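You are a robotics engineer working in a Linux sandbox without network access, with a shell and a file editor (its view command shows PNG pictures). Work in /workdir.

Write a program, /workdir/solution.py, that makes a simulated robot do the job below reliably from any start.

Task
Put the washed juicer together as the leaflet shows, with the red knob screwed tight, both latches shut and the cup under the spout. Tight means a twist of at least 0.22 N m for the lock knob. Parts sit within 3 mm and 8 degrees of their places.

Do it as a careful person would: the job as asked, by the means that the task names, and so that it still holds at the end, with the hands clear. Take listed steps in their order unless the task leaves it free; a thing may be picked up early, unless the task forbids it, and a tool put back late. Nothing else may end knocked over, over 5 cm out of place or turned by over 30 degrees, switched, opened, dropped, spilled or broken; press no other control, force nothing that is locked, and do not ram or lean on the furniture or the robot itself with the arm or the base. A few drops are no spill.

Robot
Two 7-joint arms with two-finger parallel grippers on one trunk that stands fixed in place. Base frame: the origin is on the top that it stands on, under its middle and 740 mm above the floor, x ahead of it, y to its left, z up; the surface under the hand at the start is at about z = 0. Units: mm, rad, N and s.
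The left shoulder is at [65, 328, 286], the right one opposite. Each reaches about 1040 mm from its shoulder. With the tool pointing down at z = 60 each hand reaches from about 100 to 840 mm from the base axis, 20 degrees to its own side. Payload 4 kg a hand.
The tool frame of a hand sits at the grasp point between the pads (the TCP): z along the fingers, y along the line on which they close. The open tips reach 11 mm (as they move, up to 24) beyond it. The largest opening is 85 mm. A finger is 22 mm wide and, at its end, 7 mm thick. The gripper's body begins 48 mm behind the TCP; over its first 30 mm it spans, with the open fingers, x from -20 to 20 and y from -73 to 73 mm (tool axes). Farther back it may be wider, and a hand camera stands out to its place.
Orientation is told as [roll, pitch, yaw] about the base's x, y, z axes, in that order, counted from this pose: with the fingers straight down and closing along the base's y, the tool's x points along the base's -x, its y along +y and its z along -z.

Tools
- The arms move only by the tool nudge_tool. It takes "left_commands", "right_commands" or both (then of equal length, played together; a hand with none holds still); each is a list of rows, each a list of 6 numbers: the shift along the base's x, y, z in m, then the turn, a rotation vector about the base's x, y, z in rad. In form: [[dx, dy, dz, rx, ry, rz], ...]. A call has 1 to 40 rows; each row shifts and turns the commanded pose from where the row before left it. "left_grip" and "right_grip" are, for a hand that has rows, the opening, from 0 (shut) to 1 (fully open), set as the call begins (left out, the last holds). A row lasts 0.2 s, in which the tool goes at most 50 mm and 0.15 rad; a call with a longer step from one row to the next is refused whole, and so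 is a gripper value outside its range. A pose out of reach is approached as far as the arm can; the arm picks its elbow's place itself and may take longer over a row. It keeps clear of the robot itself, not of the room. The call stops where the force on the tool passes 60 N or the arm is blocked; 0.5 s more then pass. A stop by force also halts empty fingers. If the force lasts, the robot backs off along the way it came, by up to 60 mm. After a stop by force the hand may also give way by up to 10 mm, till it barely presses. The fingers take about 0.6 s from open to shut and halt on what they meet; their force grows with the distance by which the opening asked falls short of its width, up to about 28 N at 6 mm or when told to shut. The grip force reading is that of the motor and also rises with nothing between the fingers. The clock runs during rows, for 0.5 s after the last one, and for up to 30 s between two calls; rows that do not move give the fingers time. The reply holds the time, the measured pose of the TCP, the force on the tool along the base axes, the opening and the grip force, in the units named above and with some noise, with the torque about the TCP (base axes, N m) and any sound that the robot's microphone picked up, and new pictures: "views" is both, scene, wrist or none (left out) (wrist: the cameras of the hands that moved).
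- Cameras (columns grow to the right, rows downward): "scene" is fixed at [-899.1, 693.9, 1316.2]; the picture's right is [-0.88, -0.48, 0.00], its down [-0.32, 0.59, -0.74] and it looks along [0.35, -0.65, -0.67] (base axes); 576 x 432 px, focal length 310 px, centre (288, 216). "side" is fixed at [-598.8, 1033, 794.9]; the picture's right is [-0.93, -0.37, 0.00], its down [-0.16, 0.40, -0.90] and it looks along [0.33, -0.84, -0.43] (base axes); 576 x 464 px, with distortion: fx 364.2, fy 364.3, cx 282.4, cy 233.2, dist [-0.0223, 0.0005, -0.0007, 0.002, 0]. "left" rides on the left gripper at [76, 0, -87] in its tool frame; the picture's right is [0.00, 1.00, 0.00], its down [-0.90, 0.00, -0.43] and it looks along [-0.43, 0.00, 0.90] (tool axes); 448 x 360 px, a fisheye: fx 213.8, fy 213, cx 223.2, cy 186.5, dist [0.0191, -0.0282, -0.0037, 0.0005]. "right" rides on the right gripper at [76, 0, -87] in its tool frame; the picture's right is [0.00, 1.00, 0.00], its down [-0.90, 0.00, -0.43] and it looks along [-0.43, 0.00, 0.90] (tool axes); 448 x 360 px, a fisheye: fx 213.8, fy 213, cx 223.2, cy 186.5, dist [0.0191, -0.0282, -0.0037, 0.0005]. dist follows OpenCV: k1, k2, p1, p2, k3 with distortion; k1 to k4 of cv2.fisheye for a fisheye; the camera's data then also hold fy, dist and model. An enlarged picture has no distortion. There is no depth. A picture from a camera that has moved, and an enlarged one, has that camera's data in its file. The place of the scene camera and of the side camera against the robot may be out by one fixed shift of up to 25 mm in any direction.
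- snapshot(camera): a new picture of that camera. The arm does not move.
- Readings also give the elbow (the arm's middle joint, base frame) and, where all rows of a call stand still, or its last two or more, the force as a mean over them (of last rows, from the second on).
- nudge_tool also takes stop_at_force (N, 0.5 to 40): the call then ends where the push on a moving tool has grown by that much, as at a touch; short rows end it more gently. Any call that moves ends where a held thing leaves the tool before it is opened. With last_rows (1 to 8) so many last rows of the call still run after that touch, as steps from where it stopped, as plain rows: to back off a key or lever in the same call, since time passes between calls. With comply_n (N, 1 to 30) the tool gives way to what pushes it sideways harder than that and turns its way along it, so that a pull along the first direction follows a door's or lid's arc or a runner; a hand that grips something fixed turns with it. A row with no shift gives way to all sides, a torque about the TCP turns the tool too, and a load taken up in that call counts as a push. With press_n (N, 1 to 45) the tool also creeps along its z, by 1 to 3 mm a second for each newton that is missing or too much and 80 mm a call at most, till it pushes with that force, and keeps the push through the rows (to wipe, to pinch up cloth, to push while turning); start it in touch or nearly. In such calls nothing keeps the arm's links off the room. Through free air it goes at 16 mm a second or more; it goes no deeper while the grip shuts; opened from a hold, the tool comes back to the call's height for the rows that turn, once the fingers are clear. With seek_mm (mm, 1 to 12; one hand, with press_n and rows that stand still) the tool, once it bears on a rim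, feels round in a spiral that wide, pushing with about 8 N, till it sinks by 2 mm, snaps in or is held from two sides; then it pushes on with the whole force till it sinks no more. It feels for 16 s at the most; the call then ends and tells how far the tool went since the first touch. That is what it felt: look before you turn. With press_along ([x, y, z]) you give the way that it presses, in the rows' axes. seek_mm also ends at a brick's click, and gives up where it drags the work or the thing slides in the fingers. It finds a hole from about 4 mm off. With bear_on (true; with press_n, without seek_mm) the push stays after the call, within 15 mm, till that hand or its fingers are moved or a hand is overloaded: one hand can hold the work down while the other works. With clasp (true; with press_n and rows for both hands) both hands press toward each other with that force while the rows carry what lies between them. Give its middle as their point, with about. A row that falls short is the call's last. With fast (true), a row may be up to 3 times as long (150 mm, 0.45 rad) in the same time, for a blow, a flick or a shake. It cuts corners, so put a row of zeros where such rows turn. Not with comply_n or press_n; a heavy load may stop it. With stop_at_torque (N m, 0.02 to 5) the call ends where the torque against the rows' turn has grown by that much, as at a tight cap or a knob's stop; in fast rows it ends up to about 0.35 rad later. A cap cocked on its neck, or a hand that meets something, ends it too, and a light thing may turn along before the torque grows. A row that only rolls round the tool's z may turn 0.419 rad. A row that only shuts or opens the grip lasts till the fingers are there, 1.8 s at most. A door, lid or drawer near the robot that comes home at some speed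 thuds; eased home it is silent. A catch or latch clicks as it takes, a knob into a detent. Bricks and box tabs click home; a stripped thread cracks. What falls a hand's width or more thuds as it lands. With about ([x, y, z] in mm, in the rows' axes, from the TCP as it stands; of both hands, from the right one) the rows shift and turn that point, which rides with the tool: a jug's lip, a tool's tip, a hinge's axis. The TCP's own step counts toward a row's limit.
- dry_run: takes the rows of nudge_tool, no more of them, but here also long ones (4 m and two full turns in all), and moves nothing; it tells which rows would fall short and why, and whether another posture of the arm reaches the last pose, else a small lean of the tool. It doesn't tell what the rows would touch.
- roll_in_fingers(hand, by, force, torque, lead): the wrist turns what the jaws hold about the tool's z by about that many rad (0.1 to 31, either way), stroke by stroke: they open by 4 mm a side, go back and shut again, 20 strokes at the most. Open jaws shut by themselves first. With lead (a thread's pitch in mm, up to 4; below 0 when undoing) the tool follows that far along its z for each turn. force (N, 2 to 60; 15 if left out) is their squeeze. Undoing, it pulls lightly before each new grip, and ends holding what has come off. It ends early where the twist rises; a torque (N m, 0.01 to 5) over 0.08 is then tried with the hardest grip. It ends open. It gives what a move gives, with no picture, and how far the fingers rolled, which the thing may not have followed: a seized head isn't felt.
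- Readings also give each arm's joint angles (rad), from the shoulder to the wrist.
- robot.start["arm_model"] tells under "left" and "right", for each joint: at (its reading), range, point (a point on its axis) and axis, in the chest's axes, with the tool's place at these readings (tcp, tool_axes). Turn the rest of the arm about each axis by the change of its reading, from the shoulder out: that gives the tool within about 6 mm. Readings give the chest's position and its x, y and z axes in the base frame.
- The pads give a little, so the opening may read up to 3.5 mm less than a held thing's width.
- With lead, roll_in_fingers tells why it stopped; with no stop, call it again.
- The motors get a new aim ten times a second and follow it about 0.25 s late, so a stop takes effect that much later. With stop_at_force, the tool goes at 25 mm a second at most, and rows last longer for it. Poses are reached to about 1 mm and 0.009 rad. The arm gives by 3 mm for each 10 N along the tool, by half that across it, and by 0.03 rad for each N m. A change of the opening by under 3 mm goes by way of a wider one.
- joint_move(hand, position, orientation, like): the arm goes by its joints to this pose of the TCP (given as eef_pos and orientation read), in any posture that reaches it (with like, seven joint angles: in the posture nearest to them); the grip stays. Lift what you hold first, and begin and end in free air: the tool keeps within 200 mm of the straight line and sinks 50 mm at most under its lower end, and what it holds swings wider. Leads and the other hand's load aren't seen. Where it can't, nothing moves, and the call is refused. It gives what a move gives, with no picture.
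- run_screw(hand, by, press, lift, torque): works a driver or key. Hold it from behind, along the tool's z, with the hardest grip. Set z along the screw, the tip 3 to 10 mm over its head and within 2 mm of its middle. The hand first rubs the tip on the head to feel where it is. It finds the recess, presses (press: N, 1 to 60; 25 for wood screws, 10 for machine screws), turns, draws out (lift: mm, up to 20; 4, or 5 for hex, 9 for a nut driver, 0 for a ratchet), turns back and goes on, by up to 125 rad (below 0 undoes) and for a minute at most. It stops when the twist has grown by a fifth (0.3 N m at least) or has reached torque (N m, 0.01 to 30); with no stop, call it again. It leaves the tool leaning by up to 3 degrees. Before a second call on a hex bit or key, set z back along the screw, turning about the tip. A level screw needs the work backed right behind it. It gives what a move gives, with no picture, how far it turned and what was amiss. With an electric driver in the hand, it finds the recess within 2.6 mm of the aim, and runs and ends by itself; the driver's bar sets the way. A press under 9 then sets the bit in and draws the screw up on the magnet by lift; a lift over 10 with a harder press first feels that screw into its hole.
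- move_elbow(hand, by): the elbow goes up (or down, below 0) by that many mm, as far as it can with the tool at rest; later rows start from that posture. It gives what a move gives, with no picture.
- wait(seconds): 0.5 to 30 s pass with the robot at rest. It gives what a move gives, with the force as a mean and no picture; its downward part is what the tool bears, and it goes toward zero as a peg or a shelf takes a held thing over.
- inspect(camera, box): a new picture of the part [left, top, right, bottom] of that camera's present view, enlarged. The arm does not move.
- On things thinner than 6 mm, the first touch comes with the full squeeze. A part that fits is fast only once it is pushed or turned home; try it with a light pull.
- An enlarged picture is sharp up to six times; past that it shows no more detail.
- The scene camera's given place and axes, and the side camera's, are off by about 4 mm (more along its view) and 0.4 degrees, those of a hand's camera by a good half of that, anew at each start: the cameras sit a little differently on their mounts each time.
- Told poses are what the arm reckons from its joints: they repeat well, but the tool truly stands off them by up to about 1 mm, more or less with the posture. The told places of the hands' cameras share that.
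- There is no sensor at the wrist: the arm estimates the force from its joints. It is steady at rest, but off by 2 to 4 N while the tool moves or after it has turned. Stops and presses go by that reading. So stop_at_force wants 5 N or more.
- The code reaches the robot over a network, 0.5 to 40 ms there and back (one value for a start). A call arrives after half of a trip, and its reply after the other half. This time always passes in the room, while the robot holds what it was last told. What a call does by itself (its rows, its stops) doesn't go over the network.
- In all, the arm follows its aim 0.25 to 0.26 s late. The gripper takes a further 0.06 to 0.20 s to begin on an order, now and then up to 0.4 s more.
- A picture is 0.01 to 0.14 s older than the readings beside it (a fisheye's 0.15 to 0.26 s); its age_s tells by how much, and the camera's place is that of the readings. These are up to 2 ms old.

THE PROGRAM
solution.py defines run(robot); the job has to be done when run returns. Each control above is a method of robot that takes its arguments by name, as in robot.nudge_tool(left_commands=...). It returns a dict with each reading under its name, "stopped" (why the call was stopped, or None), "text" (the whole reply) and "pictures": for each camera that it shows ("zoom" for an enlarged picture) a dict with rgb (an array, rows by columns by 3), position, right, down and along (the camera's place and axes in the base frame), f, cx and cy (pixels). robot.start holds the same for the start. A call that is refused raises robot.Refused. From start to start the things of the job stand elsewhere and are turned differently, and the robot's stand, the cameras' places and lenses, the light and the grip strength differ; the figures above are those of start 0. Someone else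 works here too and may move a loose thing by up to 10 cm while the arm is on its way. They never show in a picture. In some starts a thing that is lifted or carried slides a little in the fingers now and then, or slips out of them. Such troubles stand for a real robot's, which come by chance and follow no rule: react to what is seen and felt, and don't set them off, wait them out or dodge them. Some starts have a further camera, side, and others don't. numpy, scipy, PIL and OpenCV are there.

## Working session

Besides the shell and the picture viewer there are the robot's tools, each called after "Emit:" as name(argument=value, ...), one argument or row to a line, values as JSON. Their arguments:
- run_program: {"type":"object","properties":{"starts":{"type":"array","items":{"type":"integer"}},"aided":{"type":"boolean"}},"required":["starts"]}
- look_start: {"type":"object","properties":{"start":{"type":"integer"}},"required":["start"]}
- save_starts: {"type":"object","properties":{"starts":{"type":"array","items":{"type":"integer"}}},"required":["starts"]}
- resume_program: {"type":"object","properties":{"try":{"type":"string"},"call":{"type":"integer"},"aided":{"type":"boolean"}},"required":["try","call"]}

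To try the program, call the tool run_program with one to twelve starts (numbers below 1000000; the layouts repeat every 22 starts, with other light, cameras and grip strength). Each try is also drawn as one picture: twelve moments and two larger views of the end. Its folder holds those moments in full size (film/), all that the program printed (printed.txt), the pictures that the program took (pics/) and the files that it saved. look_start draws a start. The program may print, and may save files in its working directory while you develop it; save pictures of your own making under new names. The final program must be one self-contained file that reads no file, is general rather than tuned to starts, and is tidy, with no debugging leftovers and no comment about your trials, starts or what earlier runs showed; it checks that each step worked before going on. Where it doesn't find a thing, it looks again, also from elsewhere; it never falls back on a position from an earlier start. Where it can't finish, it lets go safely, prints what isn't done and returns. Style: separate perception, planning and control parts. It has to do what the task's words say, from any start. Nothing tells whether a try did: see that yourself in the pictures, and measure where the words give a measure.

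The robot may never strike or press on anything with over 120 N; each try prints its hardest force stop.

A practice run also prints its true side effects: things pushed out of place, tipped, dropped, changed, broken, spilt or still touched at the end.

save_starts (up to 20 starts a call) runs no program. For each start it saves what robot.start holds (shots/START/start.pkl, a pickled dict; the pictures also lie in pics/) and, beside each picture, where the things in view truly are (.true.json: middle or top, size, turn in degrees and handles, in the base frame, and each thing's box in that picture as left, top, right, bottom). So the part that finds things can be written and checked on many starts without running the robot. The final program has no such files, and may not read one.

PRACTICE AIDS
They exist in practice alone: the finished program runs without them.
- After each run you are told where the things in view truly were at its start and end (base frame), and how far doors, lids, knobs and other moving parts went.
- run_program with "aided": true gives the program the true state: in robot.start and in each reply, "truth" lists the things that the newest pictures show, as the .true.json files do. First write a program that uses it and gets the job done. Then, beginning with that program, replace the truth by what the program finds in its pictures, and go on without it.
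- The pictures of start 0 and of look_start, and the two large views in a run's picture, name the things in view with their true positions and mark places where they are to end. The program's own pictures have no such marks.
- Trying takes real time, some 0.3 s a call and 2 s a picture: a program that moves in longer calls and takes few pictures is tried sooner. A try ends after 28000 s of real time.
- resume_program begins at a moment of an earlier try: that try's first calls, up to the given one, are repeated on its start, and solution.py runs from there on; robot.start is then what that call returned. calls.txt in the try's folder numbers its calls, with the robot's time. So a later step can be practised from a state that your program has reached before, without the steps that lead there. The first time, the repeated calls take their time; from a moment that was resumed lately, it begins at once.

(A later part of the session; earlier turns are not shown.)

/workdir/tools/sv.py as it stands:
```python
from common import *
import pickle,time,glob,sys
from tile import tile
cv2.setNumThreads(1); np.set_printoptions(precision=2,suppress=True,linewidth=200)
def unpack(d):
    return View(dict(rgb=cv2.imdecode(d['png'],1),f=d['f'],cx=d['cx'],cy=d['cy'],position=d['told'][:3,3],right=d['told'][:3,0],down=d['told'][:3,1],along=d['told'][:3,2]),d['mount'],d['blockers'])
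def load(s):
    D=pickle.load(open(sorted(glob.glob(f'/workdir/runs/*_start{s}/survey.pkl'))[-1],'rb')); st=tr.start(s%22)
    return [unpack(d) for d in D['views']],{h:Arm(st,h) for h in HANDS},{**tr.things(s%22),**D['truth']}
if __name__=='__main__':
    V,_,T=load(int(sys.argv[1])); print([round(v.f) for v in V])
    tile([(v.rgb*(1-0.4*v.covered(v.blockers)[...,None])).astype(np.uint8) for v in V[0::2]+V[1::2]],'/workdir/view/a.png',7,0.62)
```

```bash
cd /workdir; sed -n 421,700p src/f_planning.py
```

```text
        self.in_part = np.array([grasp.tool for grasp in self.grasps])
        self.around = scene.cloud(pose[:3, 3], 330, without=part.name)
        self.tree = cKDTree(scene.cloud(pose[:3, 3], 280, without=part.name, spacing=8.0))
        self._picks = {}
        tools = pose @ self.in_part
        self.lifts = np.stack([np.broadcast_to(UP, tools[:, :3, 2].shape), -tools[:, :3, 2]], 1) * PICK_LIFT
        self.pick_cost, self.pick_roll = {}, {}
        own = np.array([grasp.cost + sum(likeness(grasp, other) for other in failed) for grasp in self.grasps])
        for hand in HANDS:
            low, angles = scene.reach(hand, tools)
            above = np.repeat(tools[:, None], 2, 1)
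            above[..., :3, 3] += self.lifts
            high = scene.reach(hand, above)[0].reshape(-1, 2)
            self.pick_cost[hand] = (low[:, None] + high) / 2 + own[:, None] + (0, 0.05)
            self.pick_cost[hand] += CHANGE_OF_HANDS * (hand != scene.busy)
            self.pick_roll[hand] = angles[:, 6]

    def pick(self, index, way):
        """The cost and the opening for one grasp, lifted straight up (way 0) or along the fingers."""
        if (index, way) not in self._picks:
            offsets = np.array([shift(*share * self.lifts[index, way]) for share in (0, 0.1, 0.22, 0.4, 0.65, 1)])
            tools = offsets @ self.pose @ self.in_part[index]
            cost, opening = best_opening(self.scene, tools, self.grasps[index], (24, 16, 9, 5), self.around)
            if np.isfinite(cost):
                cost += self.scraping(offsets @ self.pose, self.tree)
            self._picks[index, way] = (cost, opening)
        return self._picks[index, way]

    def picks(self, most):
        """Up to `most` pairs of cost and Pick, cheapest first, of which no two are alike."""
        found = []
        for cost, hand, (index, way) in sorted((self.pick_cost[hand][at], hand, at) for hand in HANDS
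                                               for at in zip(*np.nonzero(np.isfinite(self.pick_cost[hand])))):
            grasp = self.grasps[index]
            if len(found) < most and all(hand != pick.hand or likeness(grasp, pick.grasp) < 1 or other > cost + 1.5
                                         for other, pick in found):
                extra, opening = self.pick(index, way)
                if np.isfinite(extra):
                    found.append((cost + extra, Pick(hand, grasp, opening, self.lifts[index, way])))
        return sorted(found, key=lambda entry: entry[0])

    def scraping(self, poses, tree):
        """The cost of the part's own way, which starts at rest."""
        points = np.array([apply(pose, self.part.shape.skin(8.0)) for pose in glide(poses)])
        free = tree.query(points, distance_upper_bound=FAR_ENOUGH)[0].min(1)
        return 0.0 if free.min() > min(free[0] - 1, 8) else tightness(free.min() - 4)

    def best(self, targets, leads, fitting=False):
        """The cheapest (cost, Pick, Place), or None.

        `leads` are (cost, shifts): the part passes those shifts from its target, in order, on its way in.
        """
        targets = np.asarray(targets)
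        tools = targets[None] @ self.in_part[:, None]
        around = self.scene.cloud(targets[0, :3, 3], 380, without=self.part.name)
        entries = []
        for hand, (number, (lead_cost, lead)) in itertools.product(HANDS, enumerate(leads)):
            low, angles = self.scene.reach(hand, tools)
            high = self.scene.reach(hand, shift(*lead[0]) @ tools)[0]
            roll = np.abs(angles[:, 6].reshape(tools.shape[:2]) - self.pick_roll[hand][:, None])
            cost = (((low + high) / 2).reshape(tools.shape[:2]) + 0.04 * roll + lead_cost)[..., None] + self.pick_cost[hand][:, None]
            cost[[fitting and not grasp.fits for grasp in self.grasps]] = np.inf
            entries += [(cost[at], hand, number, *at) for at in zip(*np.nonzero(np.isfinite(cost)))]
        best, places = None, {}
        for cost, hand, number, index, which, way in sorted(entries):
            if best is not None and cost >= best[0]:
                break
            lead, key = leads[number][1], (number, (np.round(tools[index, which], 1) + 0.0).tobytes())
            if key not in places:
                places[key] = letting_go(self.scene, self.grasps[index], targets[which], lead, around)
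            cost += places[key][0]
            if np.isfinite(cost) and (best is None or cost < best[0]):
                pick_cost, opening = self.pick(index, way)
                if np.isfinite(pick_cost) and (best is None or cost + pick_cost < best[0]):
                    best = (cost + pick_cost, Pick(hand, self.grasps[index], opening, self.lifts[index, way]),
                            Place(targets[which], lead, places[key][1]))
        return best

    def relay(self, finish):
        """A move to a free spot on the table from which `finish(handling)` finds a good way home, or None."""
        best = None
        for spot in free_spots(self.scene, self.part, self.pose[:3, 3])[:5]:
            stands = [upright(*spot, 0, a) @ shift(*-self.part.middle[:2]) for a in ALL_ROUND[::2]]
            for _ in range(3):
                first = self.best(stands, [(0.0, [UP * 70])])
                if first is None:
                    break
                second = finish(Handling(self.scene, self.part, first[2].target))
                if second is not None and (best is None or first[0] + second[0] < best[0]):
                    best = (first[0] + second[0], *first[1:])
                if not self.part.period or (second is not None and second[0] < 2.5):
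                    break
                stands = [stand for stand in stands if gap(stand, first[2].target)[1] > 0.6]
            if best is not None and best[0] < 5:
                break
        return best


def free_spots(scene, part, origin, hand=None):
    """Spots on the table where a part that comes from `origin`, in that hand, could stand; the best first."""
    motor = scene.pose(MOTOR)[:2, 3]
    grid = np.stack(np.meshgrid(np.arange(120, scene.wall - 120, 15), np.arange(-900, 900, 15)), -1).reshape(-1, 2)
    cloud = scene.cloud(motor, 2000, without=part.name, spacing=8.0)
    size = np.linalg.norm(part.shape.skin(8.0)[:, :2] - part.middle[:2], axis=1).max()
    room = cKDTree(cloud[:, :2]).query(grid)[0] - size
    cost = 4 * np.exp(-room / 22) + np.linalg.norm(grid - (motor + origin[:2]) / 2, axis=1) / 400
    nearest = min(HANDS, key=lambda name: np.linalg.norm(motor - scene.arms[name].shoulder[:2]))
    for name, arm in scene.arms.items():
        distance = np.linalg.norm(grid - arm.shoulder[:2], axis=1)
        awkward = np.maximum(np.maximum(330 - distance, distance - 580), 0) / 40
        cost += awkward if name in (nearest, hand) else 0.15 * np.minimum(awkward, 6)
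    spots = []
    for k in np.argsort(cost):
        if room[k] > 15 and scene.is_table(grid[k], 0.7 * size) and all(np.linalg.norm(grid[k] - spot) > 110 for spot in spots):
            spots.append(grid[k])
            if len(spots) == 6:
                break
    return spots


RELAY_COST = 2.5


def plan_step(scene, part, failed=()):
    """The next Move of a part on its way home, or None."""
    if not is_upright(scene.pose(part)):
        return plan_righting(scene, part, failed)
    motor = scene.pose(MOTOR)
    seats = scene.seats(part)
    leads = [(0.0, [UP * part.hover])]
    if part is DRAWER:
        leads = [((70 - run) / 40, [(0, -run, part.hover), (0, -run, 2.5)]) for run in (70, 45, 25, 8)]
    if part is TIP:
        leads = [(0.0, [(31, 0, part.hover), (31, 0, 0)])]
    leads = [(cost, np.array(shifts, float) @ motor[:3, :3].T) for cost, shifts in leads]
    if part is DRAWER:
        others = Scene(scene.arms)
        others.things = {name: thing for name, thing in scene.things.items() if name not in (MOTOR.name, part.name)}
        tree = cKDTree(others.cloud(motor[:3, 3], 450, spacing=8.0))
        leads = [(cost, lead) for cost, lead in leads[:-1]
                 if tree.query([apply(pose, part.shape.skin(8.0)) for pose in glide([shift(*s) @ seats[0] for s in lead] + seats)]
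                               )[0].min() > 9] + leads[-1:]

    def finish(handling):
        return handling.best(seats, leads, fitting=True)

    handling = Handling(scene, part, scene.pose(part), failed)
    direct = finish(handling)
    if direct is None or direct[0] > RELAY_COST + 2:
        relay = handling.relay(finish)
        if relay is not None and (direct is None or relay[0] + RELAY_COST < direct[0]):
            return Move(*relay[1:], False)
    return None if direct is None else Move(*direct[1:], True)


def plan_set_down(scene, hand, origin, part, grasp):
    """Where a hand that comes from `origin` can put the part down, upright if the grasp allows; a Place or None."""
    attitude = frame(rotation=np.eye(3) if grasp.tool[2, 2] < -0.5 else TOOL_DOWN @ grasp.tool[:3, :3].T)
    lowest = apply(attitude, part.shape.triangles)[..., 2].min()
    attitude[:3, 3] = -np.r_[apply(attitude, part.middle)[:2], lowest]
    for spot in free_spots(scene, part, origin, hand):
        stands = np.array([upright(*spot, 0, a) @ attitude for a in ALL_ROUND])
        cost = scene.reach(hand, stands @ grasp.tool)[0] + scene.reach(hand, shift(z=70) @ stands @ grasp.tool)[0]
        around = scene.cloud(spot, 330, without=part.name)
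        for k in np.argsort(cost)[:min(8, np.isfinite(cost).sum())]:
            tight, opening = letting_go(scene, grasp, stands[k], [UP * 70], around)
            if np.isfinite(tight):
                return Place(stands[k], [UP * 70], opening)
    return None


MEETING_SPOTS = ((400, 0, 400), (480, 0, 430))
ATTITUDES = Rotation.random(500, random_state=1).as_matrix()
HAND_OVER_RUN = 90.0


def interlocks(part, given):
    """The grasps with which a second hand can take the part from a hand that holds it by `given`, with their costs."""
    run, release = (0, 10, 25, 50), given.width + min(given.spare, 12)
    giver = apply(given.tool, hand_shape(round(given.width)).skin())
    giver, found = giver[np.linalg.norm(giver - part.middle, axis=1) < 230], []
    for grasp in sorted(part.grasps, key=lambda grasp: grasp.cost + 3 * (not grasp.fits)):
        free = hand_clearance([grasp.tool], grasp.width, giver, 15)[0]
        if free > 2.5 and len(found) < 12:
            opening = grasp.width + min(grasp.spare, 16)
            taker = apply(grasp.tool, hand_shape(round(grasp.width)).skin())
            free = min(free, hand_clearance(backed(grasp.tool, run), opening, giver, 15).min(),
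                       hand_clearance(backed(given.tool, run), release, taker, 15).min())
            if free > 2.5:
                found.append((grasp.cost + tightness(free / 2), Meeting(None, grasp, opening, release)))
    return sorted(found, key=lambda entry: entry[0])


def meeting_pose(scene, giver, given, taken):
    """The cost and the pose of a part in the air at which both hands reach it, or None."""
    taker = other_hand(giver)
    poses = np.array([frame(spot, attitude) for spot in MEETING_SPOTS for attitude in ATTITUDES]) @ shift(*-given.tool[:3, 3])
    poses = poses[np.maximum((poses @ given.tool)[:, 2, 2], (poses @ taken.tool)[:, 2, 2]) < 0.3]
    if not len(poses):
        return None
    cost, postures = scene.reach(giver, poses @ given.tool)
    cost = cost + scene.reach(taker, poses @ taken.tool)[0]
    best = None
    for k in np.argsort(cost)[:min(12, np.isfinite(cost).sum())]:
        tool, elbow = scene.arms[giver].forward(postures[k:k + 1])
        obstacles = np.concatenate([MAST_BALLS, scene.arms[giver].balls(tool[0], elbow[0])])
        run = backed(poses[k] @ taken.tool, (0, HAND_OVER_RUN))
        total = (cost[k] + scene.arms[taker].options(run, obstacles)[0].sum(0).min()
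                 + scene.reach(giver, backed(tool[0], [HAND_OVER_RUN]))[0][0])
        if np.isfinite(total) and (best is None or total < best[0]):
            best = (total / 3, poses[k])
    return best


def plan_righting(scene, part, failed):
    """A Move that stands a fallen part up: one hand lifts it as it lies, the other takes it over by its top."""
    pose, best = scene.pose(part), (math.inf, None)
    if not fallen_grasps(part, pose):
        return None
    for cost, pick in Handling(scene, part, pose, failed).picks(10):
        for more, meeting in interlocks(part, pick.grasp)[:4] if cost < best[0] - 1 else []:
            found = meeting_pose(scene, pick.hand, pick.grasp, meeting.grasp)
            if found is not None and cost + more + found[0] < best[0]:
                place = plan_set_down(scene, other_hand(pick.hand), found[1][:3, 3], part, meeting.grasp)
                if place is not None:
                    best = (cost + more + found[0], Move(pick, place, False, meeting._replace(pose=found[1])))
    return best[1]


def plan_latch(scene, side):
    """The hand and the poses of its shut fingers, in the motor unit's frame, that push a latch home; or None."""
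    motor, options = scene.pose(MOTOR), []
    outward, lengthwise = side * motor[:3, 0], motor[:3, 1]
    heads = np.array([apply(motor @ latch_pose(side, angle), LATCH_HEAD) for angle in np.linspace(LATCH_OPEN, -0.02, 8)])
    heads = np.vstack([heads[0] + 9 * outward, heads])
    around = scene.cloud(heads[0], 330, without=f"latch {side}")
    for flip, lean, sway in itertools.product((1, -1), np.radians([0, 12, -12, 25]), np.radians([0, 15, -15, 30, -30])):
        axes = rot(sway * outward) @ rot(lean * side * lengthwise) @ tool_frame((0, 0, 0), -UP, flip * lengthwise)[:3, :3]
        offset = axes @ (math.copysign(PAD_HALF_WIDTH, axes[:, 0] @ outward), 0, 13 - finger_reach(0))
        tools = np.array([frame(head + offset, axes) for head in heads])
        way = np.concatenate([[shift(z=60) @ tools[0]], tools[::3], [shift(z=60) @ tools[-1]]])
        fixed = tightness(scene.clearance(way, 0, around).min() - 2) + (lean / 0.4) ** 2 + (sway / 0.4) ** 2
        options += [(fixed + scene.reach(hand, way)[0].mean() + CHANGE_OF_HANDS * (hand != scene.busy), hand, tools)
                    for hand in HANDS]
    cost, hand, tools = min(options, key=lambda option: option[0])
    return (hand, inverse(motor) @ tools) if np.isfinite(cost) else None


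# ======================================================================================
# Planning, part 3: where to look from
# ======================================================================================


def station(x, y, yaw=math.pi / 2):
    """A tool pose high over the table whose camera looks down on the spot; it leans to see far to the side."""
    lean = np.clip(abs(y) - 760, 0, 160) / 600 * math.copysign(1, y)
    return frame((x, y, 400), rot((lean, 0, 0)) @ rot(UP * yaw) @ TOOL_DOWN)


def survey_rounds(near=None):
    """Lists of stations, each to be used if those before left something unfound."""
    rounds = [[station(310, y) for y in (700, 460, 220, -20, -260, -500, -740, -900)],
              [station(250, y, 1.1) for y in (-880, -620, -380, -140, 140, 340, 580, 860)],
              [station(430, y, 2.0) for y in (700, 440, 180, -80, -340, -600)]]
    if near is not None:
        x, y = np.clip(near[0], 290, 380), np.clip(near[1], -780, 700)
        rounds.insert(0, [station(x, y + aside) for aside in (160, -90)])
    return rounds
```

```bash
cd /workdir; for s in 120 124 128; do echo "== $s"; grep -v "^      \." runs/027_start$s/log.txt | grep -v "^TRUTH" | sed -n '/DROP spout tip/,$p' | grep -v "found spout tip - \|revisit" | cut -c1-190 | head -42; done
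```

```text
== 120
[205 t381 c99] DROP spout tip from [ 160.1  -378.03   43.27] to [179.0, -401.0, 13.0] tilt 90 age 0
[205 t381 c99] MISHAP the spout tip was dropped
[219 t408 c126] found spout tip #36 at[ 179.45 -401.89   25.21] s0.75 n89 err[ 0.45 -0.89 -0.29] yaw-38.0 tilt180.0/90 age0 3.142
[219 t408 c127] found spout tip #36 at[ 187.67 -410.78   12.5 ] s0.80 n70 err[ 0.72 -0.14 -0.5 ] yaw-178.5 tilt90.0/90 age0 1.571
[219 t408 c128] found spout tip #36 at[ 187.46 -411.55   16.51] s0.71 n65 err[ 0.58 -0.84  3.51] yaw91.1 tilt90.0/90 age0 1.571
[219 t408 c129] found spout tip #36 at[ 187.26 -411.62   12.5 ] s0.81 n78 err[ 0.26 -1.01 -0.5 ] yaw1.7 tilt90.0/90 age0 1.571
[219 t408 c131] plan spout tip right 57 [ 30.37 -36.52  82.27] [-0.   16.87  2.86] [-0.   -0.87  0.5 ] 33 [array([ 0.,  0., 70.])] 41 False
[223 t443 c133] twins [44, 48, 145, 116, 90, 121, 211, 148]
[223 t443 c133] sight spout tip #44 at[ 171.75 -391.28   13.62] s0.87 n280 err[ 0.49 -0.09  0.5 ] yaw0.4 tilt90.5/90 age0
[223 t443 c136] plan spout tip left 49.200 [12.95 10.22 93.56] [ -3.49 -19.8   12.6 ] [ 0.17  0.98 -0.  ] 25.200 [array([ 0.,  0., 70.])] 49 False
[230 t466 c138] twins [135, 111, 93, 116, 108, 139, 126, 110]
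[230 t466 c138] sight spout tip #52 at[ 178.47 -400.86    0.08] s0.33 n317 err[-0.53  0.14 -0.42] yaw0.1 tilt0.0/90 age0
[230 t466 c138] MISHAP the spout tip is not where it was
[245 t495 c146] found motor unit -
[245 t495 c184] found spout tip #52 at[ 179.16 -401.48   25.21] s0.66 n88 err[ 0.16 -0.48 -0.29] yaw-38.0 tilt180.0/90 age0 3.142
[245 t495 c198] found spout tip #52 at[ 187.25 -411.47   12.5 ] s0.65 n66 err[ 0.28 -0.84 -0.5 ] yaw-178.4 tilt90.0/90 age0 1.571
[245 t495 c213] found spout tip #52 at[ 171.   -393.9    16.51] s0.63 n63 err[ 0.27 -2.28  3.51] yaw-86.6 tilt90.0/90 age0 1.571
[245 t495 c214] found spout tip #52 at[ 187.   -411.68   12.5 ] s0.76 n80 err[ 0.37 -0.78 -0.5 ] yaw-0.4 tilt90.0/90 age0 1.571
[245 t495 c216] plan spout tip right 57 [ 28.98 -37.63  82.27] [ 0.   16.87  2.86] [-0.   -0.87  0.5 ] 33 [array([ 0.,  0., 70.])] 41 False
[249 t530 c218] twins [135, 53, 151, 134, 122, 127, 222, 151]
[249 t530 c218] sight spout tip #60 at[ 171.49 -391.33   13.83] s0.89 n285 err[ 0.24 -0.14  0.69] yaw0.4 tilt90.6/90 age0
[249 t530 c221] plan spout tip left 49.200 [12.94 10.23 93.56] [ -3.49 -19.8   12.6 ] [ 0.17  0.98 -0.  ] 25.200 [array([ 0.,  0., 70.])] 49 False
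[256 t553 c223] twins [115, 91, 88, 92, 124, 152, 113, 127]
[256 t553 c223] sight spout tip #68 at[ 178.44 -400.86    0.08] s0.34 n313 err[-0.55  0.14 -0.42] yaw0.1 tilt0.0/90 age0
[256 t553 c223] MISHAP the spout tip is not where it was
[271 t582 c248] found spout tip #68 at[ 170.87 -391.94   16.5 ] s0.56 n89 err[-0.59 -0.92  3.5 ] yaw89.1 tilt90.0/90 age0 1.571
[271 t582 c262] found spout tip #68 at[ 187.85 -410.91   12.5 ] s0.77 n68 err[ 0.87 -0.29 -0.5 ] yaw-178.3 tilt90.0/90 age0 1.571
[271 t582 c277] found spout tip #68 at[ 171.06 -393.99   16.51] s0.62 n62 err[ 0.38 -2.33  3.51] yaw-86.3 tilt90.0/90 age0 1.571
[271 t582 c277] found spout tip #68 at[ 186.9  -411.75   12.5 ] s0.76 n80 err[ 0.3  -0.83 -0.5 ] yaw-0.6 tilt90.0/90 age0 1.571
[271 t582 c279] plan spout tip right 57 [ 30.34 -36.55  82.27] [ -0.   -16.87   2.86] [0.   0.87 0.5 ] 33 [array([ 0.,  0., 70.])] 41 False
[275 t616 c280] twins [44, 50, 137, 223, 163, 153, 117, 131]
[275 t616 c280] sight spout tip #76 at[ 171.56 -391.44   13.57] s0.90 n280 err[ 0.29 -0.26  0.44] yaw0.4 tilt90.6/90 age0
[275 t616 c283] plan spout tip left 49.200 [25.52 20.12 89.27] [ -6.88 -18.89  12.6 ] [ 0.34  0.94 -0.  ] 25.200 [array([ 0.,  0., 70.])] 53.800 False
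[282 t636 c285] twins [206, 207, 153, 206, 182, 182, 206, 157]
[282 t636 c285] sight spout tip #84 at[ 170.91 -390.62   13.21] s0.98 n207 err[-0.37  0.54  0.28] yaw-179.8 tilt89.7/90 age0
[282 t636 c287] plan spout tip left 49.200 [12.98 10.18 93.56] [ 3.49 19.8  12.6 ] [-0.17 -0.98 -0.  ] 25.200 [array([ 0.,  0., 70.])] 49 False
[282 t636 c289] berth 12
[285 t652 c291] twins [102, 129, 140, 124, 113, 87, 104, 109]
[285 t652 c291] sight spout tip #92 at[ 178.6  -400.92    0.12] s0.33 n317 err[-0.39  0.09 -0.38] yaw0.1 tilt0.1/90 age0
[285 t652 c291] MISHAP the spout tip is not where it was
[300 t681 c300] found motor unit -
[300 t681 c340] found spout tip #92 at[ 187.04 -395.77   25.21] s0.52 n78 err[ 8.04  5.23 -0.29] yaw142.0 tilt180.0/90 age0 3.142
== 124
[143 t249 c81] DROP spout tip from [249.51  71.69 128.9 ] to [261.0, 84.0, 17.0] tilt 90 age 0
[143 t249 c81] MISHAP the spout tip was dropped
[155 t263 c101] found spout tip #27 at[256.66  95.44  16.5 ] s0.93 n129 err[ 1.37  0.32 -0.5 ] yaw89.2 tilt90.0/90 age0 1.571
[155 t263 c105] MISHAP there is no way to handle the spout tip
[166 t294 c140] found spout tip #27 at[273.47  90.45  16.5 ] s0.69 n58 err[ 1.33  0.78 -0.5 ] yaw-1.0 tilt90.0/90 age0 1.571
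[166 t294 c162] found spout tip #27 at[-46.65 -32.21  25.21] s0.60 n15 err[-307.65 -116.21   -4.29] yaw152.0 tilt180.0/90 age0 3.142
[166 t294 c185] found spout tip #27 at[267.22  73.21  16.51] s0.81 n49 err[ 0.96  0.55 -0.49] yaw86.9 tilt90.0/90 age0 1.571
[166 t294 c207] found spout tip #27 at[273.43  90.76  12.5 ] s0.61 n41 err[ 1.15  1.37 -4.5 ] yaw87.6 tilt90.0/90 age0 1.571
[166 t294 c210] MISHAP there is no way to handle the spout tip
[177 t334 c257] found spout tip #27 at[-51.68 -37.96  25.21] s0.53 n16 err[-312.68 -121.96   -4.29] yaw152.0 tilt180.0/90 age0 3.142
[177 t334 c275] found spout tip #27 at[ 149.88 -360.08   12.5 ] s0.53 n35 err[-106.21 -432.59   -4.5 ] yaw128.8 tilt90.0/90 age0 1.571
[177 t334 c294] found spout tip #27 at[273.52  89.53  16.51] s0.70 n39 err[ 1.18  0.26 -0.49] yaw176.9 tilt90.0/90 age0 1.571
[177 t334 c315] MISHAP there is no way to handle the spout tip
[188 t374 c390] found spout tip #27 at[-46.86 -41.96  16.51] s0.55 n18 err[-305.68 -113.66   -0.49] yaw51.9 tilt90.0/90 age0 1.571
[188 t374 c406] found spout tip #27 at[271.19  68.12  12.5 ] s0.59 n39 err[ 5.61 -4.25 -4.5 ] yaw-6.5 tilt90.0/90 age0 1.571
[223 t444 c440] found spout tip #27 at[482.46 377.25  16.5 ] s0.54 n86 err[233.91 294.34  -0.5 ] yaw157.0 tilt90.0/90 age0 1.571
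[223 t444 c462] found spout tip #27 at[297.59 369.19  25.21] s0.63 n148 err[ 36.59 285.19  -4.29] yaw-28.0 tilt180.0/90 age0 3.142
[223 t444 c467] found spout tip #27 at[284.49 407.39  12.5 ] s0.73 n113 err[ 35.99 323.33  -4.5 ] yaw61.7 tilt90.0/90 age0 1.571
[223 t444 c485] found spout tip #27 at[285.12 409.15  16.51] s0.70 n102 err[ 36.62 325.02  -0.49] yaw-28.6 tilt90.0/90 age0 1.571
[223 t444 c487] found spout tip #27 at[284.65 369.53  12.5 ] s0.72 n132 err[ 36.15 285.2   -4.5 ] yaw-119.5 tilt90.0/90 age0 1.571
[223 t444 c489] plan spout tip left 57 [ 0.  0. 95.] [  0.   -19.19  15.98] [-0.    0.98 -0.17] 33 [array([ 0.,  0., 70.])] 41 False
[237 t502 c492] calibrated left motor unit #28 at[ 415.72 -187.93   -0.03] s0.81 n0 err[0.91 0.33 0.03] yaw0.3 tilt0.1/0 age0 [-1.02  1.53  1.88] [0.19 0.1  0.08]
[242 t513 c494] twins [-32, -57, -38, -18, -34, -39, -49, -64]
[242 t513 c494] sight spout tip #36 at[319.18 391.28  12.39] s0.45 n197 err[ 45.68 307.31  -4.49] yaw-118.0 tilt89.5/90 age0
[242 t513 c495] plan spout tip left 57 [ 0.  0. 95.] [  0.   -19.19   9.22] [0.   0.98 0.17] 33 [array([ 0.,  0., 70.])] 41 False
[245 t516 c496] twins [16, -4, -21, 2, -26, 18, 27, -4]
[245 t516 c496] sight spout tip #44 at[294.14 374.85  12.38] s0.28 n202 err[ 45.64 290.78  -4.86] yaw-118.4 tilt91.1/90 age0
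[245 t516 c496] MISHAP the spout tip is not where it was
[257 t534 c520] found spout tip #44 at[61.51 65.59 16.5 ] s0.59 n24 err[-193.03  -29.1    -0.5 ] yaw93.2 tilt90.0/90 age0 1.571
[257 t534 c535] found spout tip #44 at[393.5  496.05  25.21] s0.57 n64 err[132.5  412.05  -4.29] yaw152.0 tilt180.0/90 age0 3.142
[257 t534 c540] found spout tip #44 at[406.1  385.37  12.5 ] s0.75 n81 err[132.6  301.23  -4.5 ] yaw-117.4 tilt90.0/90 age0 1.571
[257 t534 c549] found spout tip #44 at[309.53 366.76  16.51] s0.72 n106 err[ 36.03 282.61  -0.49] yaw152.7 tilt90.0/90 age0 1.571
[257 t534 c550] found spout tip #44 at[406.02 499.01  12.5 ] s0.70 n58 err[132.52 414.83  -4.5 ] yaw62.8 tilt90.0/90 age0 1.571
[257 t534 c552] plan spout tip left 49.200 [ 0.  0. 95.] [  0.   -20.11  12.6 ] [ 0.  1. -0.] 25.200 [array([ 0.,  0., 70.])] 49 False
[261 t568 c554] twins [13, 45, -10, 50, 19, -19, 20, -37]
[261 t568 c554] sight spout tip #52 at[382.78 384.9   14.52] s0.62 n195 err[134.28 300.95  -2.62] yaw61.8 tilt90.7/90 age0
[261 t568 c556] plan spout tip left 57 [ 0.  0. 95.] [  0.   -19.19  15.98] [ 0.    0.98 -0.17] 33 [array([ 0.,  0., 70.])] 41 False
[265 t578 c558] twins [-83, -62, -84, -67, -56, -65, -85, -100]
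[265 t578 c558] sight spout tip #60 at[403.57 386.65  -0.22] s0.16 n284 err[142.57 302.65  -4.72] yaw-117.9 tilt0.0/90 age0
[265 t578 c558] MISHAP the spout tip is not where it was
[277 t595 c605] found spout tip #60 at[497.87 498.99  25.21] s0.58 n61 err[236.87 414.99  -4.29] yaw152.0 tilt180.0/90 age0 3.142
[277 t595 c626] found spout tip #60 at[510.03 499.51  12.5 ] s0.63 n64 err[236.54 415.02  -4.5 ] yaw-115.7 tilt90.0/90 age0 1.571
== 128
[214 t435 c150] DROP spout tip from [237.45 -35.99 129.38] to [198.0, -26.0, 13.0] tilt 90 age 0
[214 t435 c150] MISHAP the spout tip was dropped
[226 t457 c228] found spout tip #53 at[123.21  -8.05  12.5 ] s0.52 n48 err[-62.37  16.55  -0.5 ] yaw-97.4 tilt90.0/90 age0 1.571
[226 t457 c249] found spout tip #53 at[47.08 17.84 16.51] s0.52 n14 err[-162.26   49.11    3.51] yaw-25.9 tilt90.0/90 age0 1.571
[226 t457 c271] found spout tip #53 at[-101.76 -177.23   12.5 ] s0.52 n40 err[-299.74 -163.73   -0.5 ] yaw-0.9 tilt90.0/90 age0 1.571
[263 t530 c346] found spout tip #53 at[354.85 332.3   16.51] s0.52 n71 err[144.35 358.38   3.51] yaw-1.4 tilt90.0/90 age0 1.571
[263 t530 c362] found spout tip #53 at[ 660.8  -647.22   12.5 ] s0.52 n79 err[ 463.19 -608.72   -0.5 ] yaw177.2 tilt90.0/90 age0 1.571
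[263 t530 c367] plan spout tip right 49.200 [ 0.  0. 95.] [ 17.41 -10.05  12.6 ] [-0.87  0.5  -0.  ] 25.200 [array([ 0.,  0., 70.])] 53.800 False
[268 t569 c368] twins [61, -52, -51, -49, -51, 30, 61, 61]
[268 t569 c368] sight spout tip #61 at[344.95 321.28  14.88] s0.64 n194 err[146.99 359.78   1.85] yaw-91.0 tilt90.2/90 age0
[268 t569 c371] MISHAP there is no way to handle the spout tip
[281 t592 c415] found spout tip #61 at[445.86 342.5   25.21] s0.57 n80 err[247.86 368.5   -0.29] yaw179.0 tilt180.0/90 age0 3.142
[281 t592 c434] found spout tip #61 at[458.11 335.86  12.5 ] s0.67 n79 err[247.61 361.41  -0.5 ] yaw91.1 tilt90.0/90 age0 1.571
[281 t592 c450] found spout tip #61 at[357.   342.17  16.51] s0.60 n106 err[146.5  368.17   3.51] yaw-1.0 tilt90.0/90 age0 1.571
[281 t592 c467] found spout tip #61 at[457.89 355.79  12.5 ] s0.67 n77 err[247.39 381.46  -0.5 ] yaw-89.5 tilt90.0/90 age0 1.571
[281 t592 c469] plan spout tip left 57 [ 0.  0. 95.] [  0.   -19.48  12.6 ] [ 0.  1. -0.] 33 [array([ 0.,  0., 70.])] 41 False
[285 t628 c471] twins [-49, -79, -101, -88, -78, -58, -66, -96]
[285 t628 c471] sight spout tip #69 at[465.67 337.41  12.07] s0.40 n250 err[255.17 363.53  -0.57] yaw88.2 tilt88.3/90 age0
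[285 t628 c471] MISHAP the spout tip is not where it was
[297 t645 c501] found spout tip #69 at[332.42 340.48  16.5 ] s0.52 n107 err[146.92 366.4    3.5 ] yaw-1.3 tilt90.0/90 age0 1.571
[297 t645 c522] found spout tip #69 at[344.21 348.59  25.21] s0.58 n92 err[146.21 374.59  -0.29] yaw-1.0 tilt180.0/90 age0 3.142
[297 t645 c529] found spout tip #69 at[332.2  349.65  12.5 ] s0.71 n93 err[146.7  375.38  -0.5 ] yaw-92.2 tilt90.0/90 age0 1.571
[297 t645 c548] found spout tip #69 at[357.7  447.93  16.51] s0.63 n62 err[147.2  474.01   3.51] yaw-1.4 tilt90.0/90 age0 1.571
[297 t645 c567] found spout tip #69 at[357.42 347.57  12.5 ] s0.70 n89 err[146.93 373.93  -0.5 ] yaw-92.7 tilt90.0/90 age0 1.571
[297 t645 c567] plan spout tip left 57 [ 0.  0. 95.] [  0.   -19.19  15.98] [ 0.    0.98 -0.17] 33 [array([ 0.,  0., 70.])] 41 False
[301 t680 c569] twins [-69, -75, -108, -99, -64, -40, -63, -86]
[301 t680 c569] sight spout tip #77 at[344.21 359.13  -0.21] s0.19 n276 err[146.21 385.13  -0.71] yaw-91.4 tilt0.0/90 age0
[301 t680 c569] MISHAP the spout tip is not where it was
[313 t698 c617] found spout tip #77 at[445.92 451.43  25.21] s0.53 n68 err[247.92 477.43  -0.29] yaw-1.0 tilt180.0/90 age0 3.142
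[313 t698 c636] found spout tip #77 at[458.37 450.83  12.5 ] s0.64 n71 err[247.89 477.43  -0.5 ] yaw86.3 tilt90.0/90 age0 1.571
[313 t698 c654] found spout tip #77 at[357.77 452.02  16.51] s0.65 n86 err[147.27 478.03   3.51] yaw-1.0 tilt90.0/90 age0 1.571
[313 t698 c671] found spout tip #77 at[357.43 456.51  12.5 ] s0.65 n95 err[146.94 483.09  -0.5 ] yaw-93.7 tilt90.0/90 age0 1.571
[313 t698 c674] plan spout tip left 49.200 [ 0.  0. 95.] [17.41 10.05 12.6 ] [-0.87 -0.5  -0.  ] 25.200 [array([ 0.,  0., 70.])] 53.800 False
[317 t735 c675] twins [-21, -114, -135, -122, -112, -110, -26, -98]
[317 t735 c675] sight spout tip #85 at[357.91 462.66  15.33] s0.44 n207 err[147.41 488.73   2.39] yaw-1.2 tilt89.7/90 age0
[319 t737 c677] twins [-128, -207, -234, -190, -239, -151, -121, -160]
[319 t737 c677] sight spout tip #93 at[333.49 468.7   15.99] s0.26 n263 err[147.99 494.59   2.97] yaw178.3 tilt90.1/90 age0
[319 t737 c677] MISHAP the spout tip is not where it was
[331 t757 c700] found spout tip #93 at[248.46 331.45  16.5 ] s0.53 n43 err[ 51.91 345.03   3.5 ] yaw-84.4 tilt90.0/90 age0 1.571
[331 t757 c727] found spout tip #93 at[458.23 460.78  12.5 ] s0.61 n81 err[247.73 486.65  -0.5 ] yaw89.6 tilt90.0/90 age0 1.571
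[331 t757 c741] found spout tip #93 at[356.87 458.03  16.51] s0.60 n114 err[146.37 484.08   3.51] yaw-1.2 tilt90.0/90 age0 1.571
[331 t757 c755] found spout tip #93 at[432.92 332.55  12.5 ] s0.65 n40 err[247.42 358.35  -0.5 ] yaw88.1 tilt90.0/90 age0 1.571
```

```bash
cd /workdir; cat tools/x6.py; for r in runs/02[3-7]_*; do grep -H -B3 "slipped out" $r/log.txt | grep "^runs.*      \. " | tail -1 | cut -c1-250; done
```

```text
# practice only: lets chosen parts go on their first lift or carry
_s=start_number(); RNG=np.random.default_rng(_s)
TO_DROP={PARTS[(_s+k)%11]:('lift' if RNG.random()<.35 else 'way') for k in (0,4,7)}
def let_fall(hand,poses,step):
    part=hand.load.part; del TO_DROP[part]; at=(hand.tool@hand.load.pose)[:3,3]; hand.load=None
    hand.nudge(rows_along([hand.tool,*poses],step,.1)[:4],min(85,hand.width+(25 if part is not BASKET else 6))); hand.nudge([STILL]*6)
    hand.robot.snapshot(camera=hand.name); hand.robot.snapshot(camera='scene')
    t=DEV.truth[TRUE_NAME[part.name][0]]; note('DROP',part,'from',at,'to',t['centre'],'tilt',t['tilt'],'age',DEV.calls-t['call'])
    raise Mishap(f'the {part.name} was dropped')
_advance=Arms.advance
def advance(self,hand,transit,way):
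    if hand.load is not None and hand.load.part in TO_DROP and len(way)>8:
        k=int(RNG.integers(1,len(way)-5)); _advance(self,hand,transit,way[:k]); let_fall(hand,[t for t,_ in way[k:]],28)
    _advance(self,hand,transit,way)
Arms.advance=advance
_seize=Job.seize
def seize(self,hand,part,grasp,tool):
    _seize(self,hand,part,grasp,tool)
    if TO_DROP.get(part)=='lift':
        hand.follow([shift(z=RNG.uniform(10,60))@hand.tool],18); let_fall(hand,[shift(z=55)@hand.tool],18)
Job.seize=seize
def run(robot): dev_run(robot,Job.work)
runs/023_start72/log.txt-      . 432 t896.1 joint_move {'hand': 'right', 'position': [453.29, -331.11, 275.1], 'orientation': [-0.18, 0.0, -2.13], 'like': [-0.07, 0.35, 0.0, 1.55, -0.09, 1.4, 1.11]} p[ 453.5 -329.5  273.5] F[-0.7 -0.8  0.2] T[ 0.17 -
runs/023_start75/log.txt-      . 418 t888.1 joint_move {'hand': 'right', 'position': [320.18, -138.11, 357.86], 'orientation': [0.0, -0.18, 2.13], 'like': [0.47, 0.03, 0.0, 1.68, -0.18, 1.45, -1.46]} p[313.2 -14.5 316. ] F[-0.1 -0.8 -0.4] T[ 0.24 -0.
runs/025_start101/log.txt-      . 360 t780.9 nudge_tool {'left_commands': '7rows sum[-0.4, -0.67, 95.06, -0.0, -0.01, 0.0]'} p[397.9 106.  137.1] F[ 0.7 -0.7 -2.6] T[ 0.19  0.12 -0.01] w0.0/32.0 q[ 0.48  0.55 -0.04  1.74 -0.09  1.03  1.09] {"left joi
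runs/025_start103/log.txt-      . 91 t199.0 joint_move {'hand': 'right', 'position': [245.43, -250.94, 219.47], 'orientation': [-0.0, 0.12, -2.96], 'like': [0.44, -0.24, -0.0, 2.37, 0.03, 0.89, -0.28]} p[ 233.4 -248.4  206.5] F[ 1.   1.7 -0.7] T[-0.3
runs/025_start109/log.txt-      . 91 t158.9 nudge_tool {'right_commands': '7rows sum[-0.19, 0.33, 94.27, -0.01, 0.0, -0.0]'} p[ 232.6 -889.9  130.1] F[ 0.   0.1 -1.1] T[ 0.04 -0.1  -0.29] w52.9/0.0 q[-1.27  0.8   0.01  1.23 -0.02  1.1  -1.07] {'stopp
runs/026_start112/log.txt-      . 59 t121.1 nudge_tool {'right_commands': '7rows sum[-0.64, -33.08, 88.95, -0.0, -0.0, 0.0]'} p[ 162.9 -518.9  152.2] F[-0.7  0.7 -0.1] T[-0.08 -0.03 -0.22] w0.0/26.5 q[-1.23  0.28  0.03  2.19 -0.15  1.   -0.23] {"righ
runs/027_start120/log.txt-      . 148 t283.6 nudge_tool {'right_commands': '7rows sum[0.46, 0.24, 94.89, 0.0, -0.0, 0.0]'} p[ 390.3 -564.3  116.3] F[-0.8 -0.7  0. ] T[ 0.14 -0.25 -0.18] w0.0/26.5 q[-0.58  0.48  0.06  1.93 -0.04  0.74 -0.84] {'stopped
runs/027_start121/log.txt-      . 267 t516.9 joint_move {'hand': 'right', 'position': [361.98, -156.56, 202.66], 'orientation': [0.0, -0.35, 2.46], 'like': [0.27, 0.36, -0.0, 1.85, -0.31, 1.16, -0.8]} p[347.8  84.2 175. ] F[ 9.1 -3.8  0.1] T[ 0.4   1
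runs/027_start127/log.txt-      . 487 t963.2 joint_move {'hand': 'left', 'position': [423.49, -80.65, 277.11], 'orientation': [0.18, -0.01, 2.64], 'like': [0.74, 0.56, -0.0, 1.2, -0.18, 1.34, -0.21]} p[428.5 -48.9 233.3] F[ 2.  -0.2  2. ] T[ 0.07  0.
runs/027_start130/log.txt-      . 60 t119.8 nudge_tool {'right_commands': '7rows sum[-0.07, -0.51, 95.36, -0.0, -0.0, -0.0]'} p[ 255.7 -736.3  176.6] F[ 0.4  0.2 -1.3] T[ 0.04  0.01 -0.05] w0.0/31.8 q[-1.1   0.47  0.04  1.7  -0.02  0.98 -0.29] {"righ
```

```bash
cd /workdir; for s in "121 lock knob" "125 cover" "130 feed dish"; do set -- $s; echo "== $1"; grep -v "^      \." runs/027_start$1/log.txt | grep -v "^TRUTH" | sed -n "/DROP $2/,\$p" | grep -v "found .* - \|revisit" | cut -c1-190 | head -12; ls runs/027_start$1/scan*|tail -12|xargs -n1 basename|xargs; done; grep -h "DROP\|slipped" runs/02[3-7]_*/log.txt | grep -v "^      " | cut -c1-140; cat tools/sc.py tools/p4.py
```

```text
== 121
[352 t650 c167] DROP lock knob from [ 244.97 -123.09  190.96] to [293.0, -147.0, 11.0] tilt 180 age 0
[352 t650 c167] MISHAP the lock knob was dropped
[367 t675 c170] found lock knob #72 at[ 292.82 -148.29    0.  ] s0.80 n178 err[-0.18 -1.29  0.  ] yaw0.0 tilt0.0/180 age0 0.000
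[367 t675 c179] found lock knob #72 at[ 293.   -148.37   22.  ] s0.81 n204 err[ 0.   -1.37  0.  ] yaw0.0 tilt180.0/180 age0 3.142
[367 t675 c195] MISHAP there is no way to handle the lock knob
[378 t712 c198] found lock knob #72 at[ 293.35 -148.93    0.  ] s0.72 n116 err[ 0.35 -1.93  0.  ] yaw0.0 tilt0.0/180 age0 0.000
[378 t712 c204] found lock knob #72 at[ 293.22 -148.97   22.  ] s0.85 n134 err[ 0.22 -1.97  0.  ] yaw0.0 tilt180.0/180 age0 3.142
[378 t712 c209] plan lock knob left 37 [-61.4   16.45  70.6 ] [12.22  3.28 -6.06] [-0.65 -0.17  0.74] 28 [array([ 0.,  0., 70.])] 44 False
[385 t742 c210] twins [331, 353]
[385 t742 c210] sight lock knob #74 at[ 295.06 -147.5     0.47] s0.88 n379 err[ 2.03 -0.49  0.47] yaw0.0 tilt0.2/180 age0
[385 t742 c225] MISHAP there is no way to handle the lock knob
[399 t780 c242] found lock knob #74 at[ 292.96 -148.47   22.  ] s0.80 n252 err[-0.04 -1.47  0.  ] yaw0.0 tilt180.0/180 age0 3.142
scan0037.pkl scan0077.pkl scan0227.pkl scan0280.pkl scan0367.pkl scan0378.pkl scan0399.pkl scan0420.pkl scan0441.pkl scan0462.pkl
== 125
[543 t1192 c371] DROP cover from [ 360.22 -130.25  175.9 ] to [340.0, 51.0, 33.0] tilt 160 age 0
[543 t1192 c371] MISHAP the cover was dropped
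[554 t1203 c382] found cover #111 at[698.68 -24.33  71.93] s0.54 n438 err[ 328.13 -115.4    13.22] yaw-43.9 tilt130.0/160 age0 2.269
[554 t1203 c384] found cover #111 at[356.99  32.6   84.24] s0.66 n517 err[ 0.3  -1.29 -0.03] yaw0.3 tilt160.0/160 age0 2.793
[554 t1203 c384] MISHAP there is no way to handle the cover
[565 t1226 c390] found feed dish #111 at[243.91 -78.79   0.  ] s0.68 n207 err[ 0.91 -0.79  0.  ] yaw0.0 tilt0.0/0 age0 0.000
[565 t1226 c401] found cover #111 at[699.08 -58.26  71.93] s0.55 n318 err[ 328.37 -149.21   13.22] yaw-44.1 tilt130.0/160 age0 2.269
[565 t1226 c403] found cover #111 at[356.63  31.6   84.24] s0.59 n338 err[-0.67 -2.91 -0.03] yaw2.4 tilt160.0/160 age0 2.793
[601 t1286 c423] found cover #111 at[697.34 -32.93  71.93] s0.53 n745 err[ 326.28 -123.61   13.22] yaw-44.6 tilt130.0/160 age0 2.269
[601 t1286 c426] found cover #111 at[355.04  32.58  84.24] s0.59 n1342 err[-1.58 -1.23 -0.03] yaw0.0 tilt160.0/160 age0 2.793
[601 t1286 c426] MISHAP there is no way to handle the cover
[647 t1369 c448] found cover #111 at[ 689.82 -238.17   71.93] s0.54 n545 err[ 319.58 -248.87   13.22] yaw135.4 tilt130.0/160 age0 2.269
scan0565.pkl scan0601.pkl scan0612.pkl scan0647.pkl scan0658.pkl scan0693.pkl scan0704.pkl scan0739.pkl scan0750.pkl scan0785.pkl scan0821.pkl scan0847.pkl
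== 130
[496 t1023 c240] DROP feed dish from [ 402.89 -366.18  232.26] to [410.0, -371.0, 189.0] tilt 0 age 0
[496 t1023 c240] MISHAP the feed dish was dropped
[606 t1250 c320] GIVING UP not found: feed dish
scan0037.pkl scan0072.pkl scan0136.pkl scan0219.pkl scan0330.pkl scan0508.pkl scan0544.pkl scan0580.pkl scan0606.pkl
[61 t121 c35] MISHAP the pulp drawer slipped out of the fingers
[432 t896 c142] MISHAP the feed dish slipped out of the fingers
[306 t674 c99] MISHAP the cover slipped out of the fingers
[418 t888 c139] MISHAP the pusher slipped out of the fingers
[360 t781 c122] MISHAP the feed dish slipped out of the fingers
[58 t113 c36] MISHAP the pulp drawer slipped out of the fingers
[91 t199 c63] MISHAP the pulp drawer slipped out of the fingers
[91 t159 c43] MISHAP the cup slipped out of the fingers
[59 t121 c60] MISHAP the pulp drawer slipped out of the fingers
[148 t284 c80] MISHAP the bowl slipped out of the fingers
[205 t381 c99] DROP spout tip from [ 160.1  -378.03   43.27] to [179.0, -401.0, 13.0] tilt 90 age 0
[65 t137 c44] DROP pulp drawer from [ 321.36 -391.84  103.62] to [277.0, -400.0, 39.0] tilt 0 age 0
[213 t426 c142] DROP seal collar from [233.61 186.72  39.87] to [233.0, 186.0, 8.0] tilt 0 age 0
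[267 t517 c151] MISHAP the coupling slipped out of the fingers
[352 t650 c167] DROP lock knob from [ 244.97 -123.09  190.96] to [293.0, -147.0, 11.0] tilt 180 age 0
[126 t243 c85] DROP cup from [ 234.86 -462.06   90.41] to [144.0, -465.0, 25.0] tilt 86 age 0
[312 t568 c148] DROP coupling from [ 184.92 -238.8    52.59] to [184.0, -239.0, 8.0] tilt 0 age 0
[453 t956 c175] DROP cover from [489.96  90.27 129.91] to [521.0, 84.0, 40.0] tilt 0 age 0
[131 t251 c94] DROP bowl from [ 449.36 -297.96  133.62] to [407.0, -365.0, 23.0] tilt 0 age 0
[290 t534 c152] DROP basket from [602.73  70.07  16.96] to [603.0, 71.0, 19.0] tilt 0 age 0
[418 t920 c191] DROP feed dish from [341.1  107.4   50.84] to [366.0, 107.0, 15.0] tilt 0 age 0
[143 t249 c81] DROP spout tip from [249.51  71.69 128.9 ] to [261.0, 84.0, 17.0] tilt 90 age 0
[64 t125 c59] DROP pulp drawer from [ 312.6  -458.87  191.18] to [125.0, -414.0, 39.0] tilt 180 age 0
[377 t741 c335] DROP seal collar from [  73.17 -107.78  124.12] to [75.0, -105.0, 8.0] tilt 0 age 0
[543 t1192 c371] DROP cover from [ 360.22 -130.25  175.9 ] to [340.0, 51.0, 33.0] tilt 160 age 0
[89 t169 c49] DROP cup from [  69.4  -533.52   58.46] to [71.0, -536.0, 40.0] tilt 0 age 0
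[277 t483 c113] DROP coupling from [ 185.83 -351.73   16.57] to [188.0, -352.0, 8.0] tilt 0 age 0
[547 t1120 c201] DROP feed dish from [ 295.03 -211.17  120.77] to [323.0, -213.0, 15.0] tilt 0 age 0
[130 t247 c68] MISHAP the cup slipped out of the fingers
[214 t393 c92] DROP bowl from [ 456.   -449.64   55.59] to [416.0, -468.0, 23.0] tilt 0 age 0
[367 t597 c119] DROP basket from [639.82   5.42  25.16] to [631.0, 3.0, 19.0] tilt 0 age 0
[487 t963 c158] MISHAP the feed dish slipped out of the fingers
[537 t1041 c173] DROP pusher from [106.49 126.06  39.49] to [107.0, 74.0, 28.0] tilt 82 age 0
[66 t136 c56] DROP pulp drawer from [ 212.07 -422.19  123.77] to [134.0, -554.0, 40.0] tilt 90 age 0
[214 t435 c150] DROP spout tip from [237.45 -35.99 129.38] to [198.0, -26.0, 13.0] tilt 90 age 0
[95 t173 c61] DROP cup from [ 128.27 -451.53   54.92] to [127.0, -451.0, 40.0] tilt 0 age 0
[60 t120 c62] MISHAP the pulp drawer slipped out of the fingers
[207 t411 c175] DROP bowl from [ 449.13 -765.64   30.38] to [431.0, -725.0, 23.0] tilt 0 age 0
[316 t566 c194] DROP coupling from [ 184.72 -376.7    46.98] to [185.0, -377.0, 8.0] tilt 0 age 0
[496 t1023 c240] DROP feed dish from [ 402.89 -366.18  232.26] to [410.0, -371.0, 189.0] tilt 0 age 0
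from sv import *
def load_scan(f):
    D=pickle.load(open(f,'rb')); s=int(f.split('start')[-1].split('/')[0].split('_')[0]); st=tr.start(s%22)
    return [unpack(d) for d in D['views']],{h:Arm(st,h) for h in HANDS},{**tr.things(s%22),**D['truth']},D
def overlay(v,shape,pose,others=None,im=None):
    im=v.rgb.copy() if im is None else im; t=Trace(v,shape,pose,others)
    if len(t):
        for p,s in zip(t.drawn(pose)[1],t.support(pose)): cv2.circle(im,(int(round(p[0])),int(round(p[1]))),1 if len(sys.argv)>9 else 0,(0,255,255) if s>.5 else (255,0,255),-1)
    return im
"""offline righting plans: python3 p4.py layouts"""
from common import *
import time
exec(open('p3.py').read().split('for s in eval')[0])
for s in eval(sys.argv[1]):
    rng=np.random.default_rng(s); out=[]; t0=time.time()
    for p in PARTS:
        if len(sys.argv)>2 and p not in eval(sys.argv[2]): continue
        for r in p.rests[1:]:
            sc=scene_of(s); spot=free_spots(sc,p,sc.pose(p)[:3,3])[0] if rng.random()<.5 else apply(sc.pose(p),p.middle)[:2]
            sc.put(p,upright(*spot,0,rng.uniform(0,6.28))@r.pose)
            m=plan_step(sc,p); tag=f"{p.name.split()[-1][:3]}{round(math.degrees(tilt_of(r.pose)))}"
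            if m is None: out.append(tag+'--'+str(len(fallen_grasps(p,sc.pose(p))))); continue
            a,b=m.pick.hand,other_hand(m.pick.hand); g,k=m.pick.grasp,m.meeting.grasp
            t=shift(*m.pick.lift)@sc.pose(p)@g.tool; ta=m.meeting.pose@g.tool; tb=m.meeting.pose@k.tool; sc.take(p)
            w0,qa=trip(sc,a,t,sc.reach(a,t)[1][0],ta,g.width,apply(inverse(g.tool),p.shape.skin(8.)))
            sc.idle[a]=sc.arms[a].balls(ta,sc.arms[a].forward(qa[None])[1][0]); sc.things['h']=(hand_shape(round(g.width))+p.shape.moved(inverse(g.tool)),ta)
            rb=sc.rest_pose(b); w1,qb=trip(sc,b,rb,sc.reach(b,rb)[1][0],tb@shift(z=-90),85,None,[tb])
            sc.idle[b]=sc.arms[b].balls(tb,sc.arms[b].forward(qb[None])[1][0]); sc.things['h']=(hand_shape(round(k.width))+p.shape.moved(inverse(k.tool)),tb)
            w2,_=trip(sc,a,ta@shift(z=-90),qa,sc.rest_pose(a),m.meeting.release); del sc.things['h']; sc.idle[a]=sc.rest_balls(a)
            w3,_=trip(sc,b,tb,qb,shift(z=70)@m.place.target@k.tool,k.width,apply(inverse(k.tool),p.shape.skin(8.)),[m.place.target@k.tool])
            out.append(f"{tag}{a[0]} {w0}/{w1}/{w2}/{w3}")
    print(s,'; '.join(out),'|',round(time.time()-t0),flush=True)
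```

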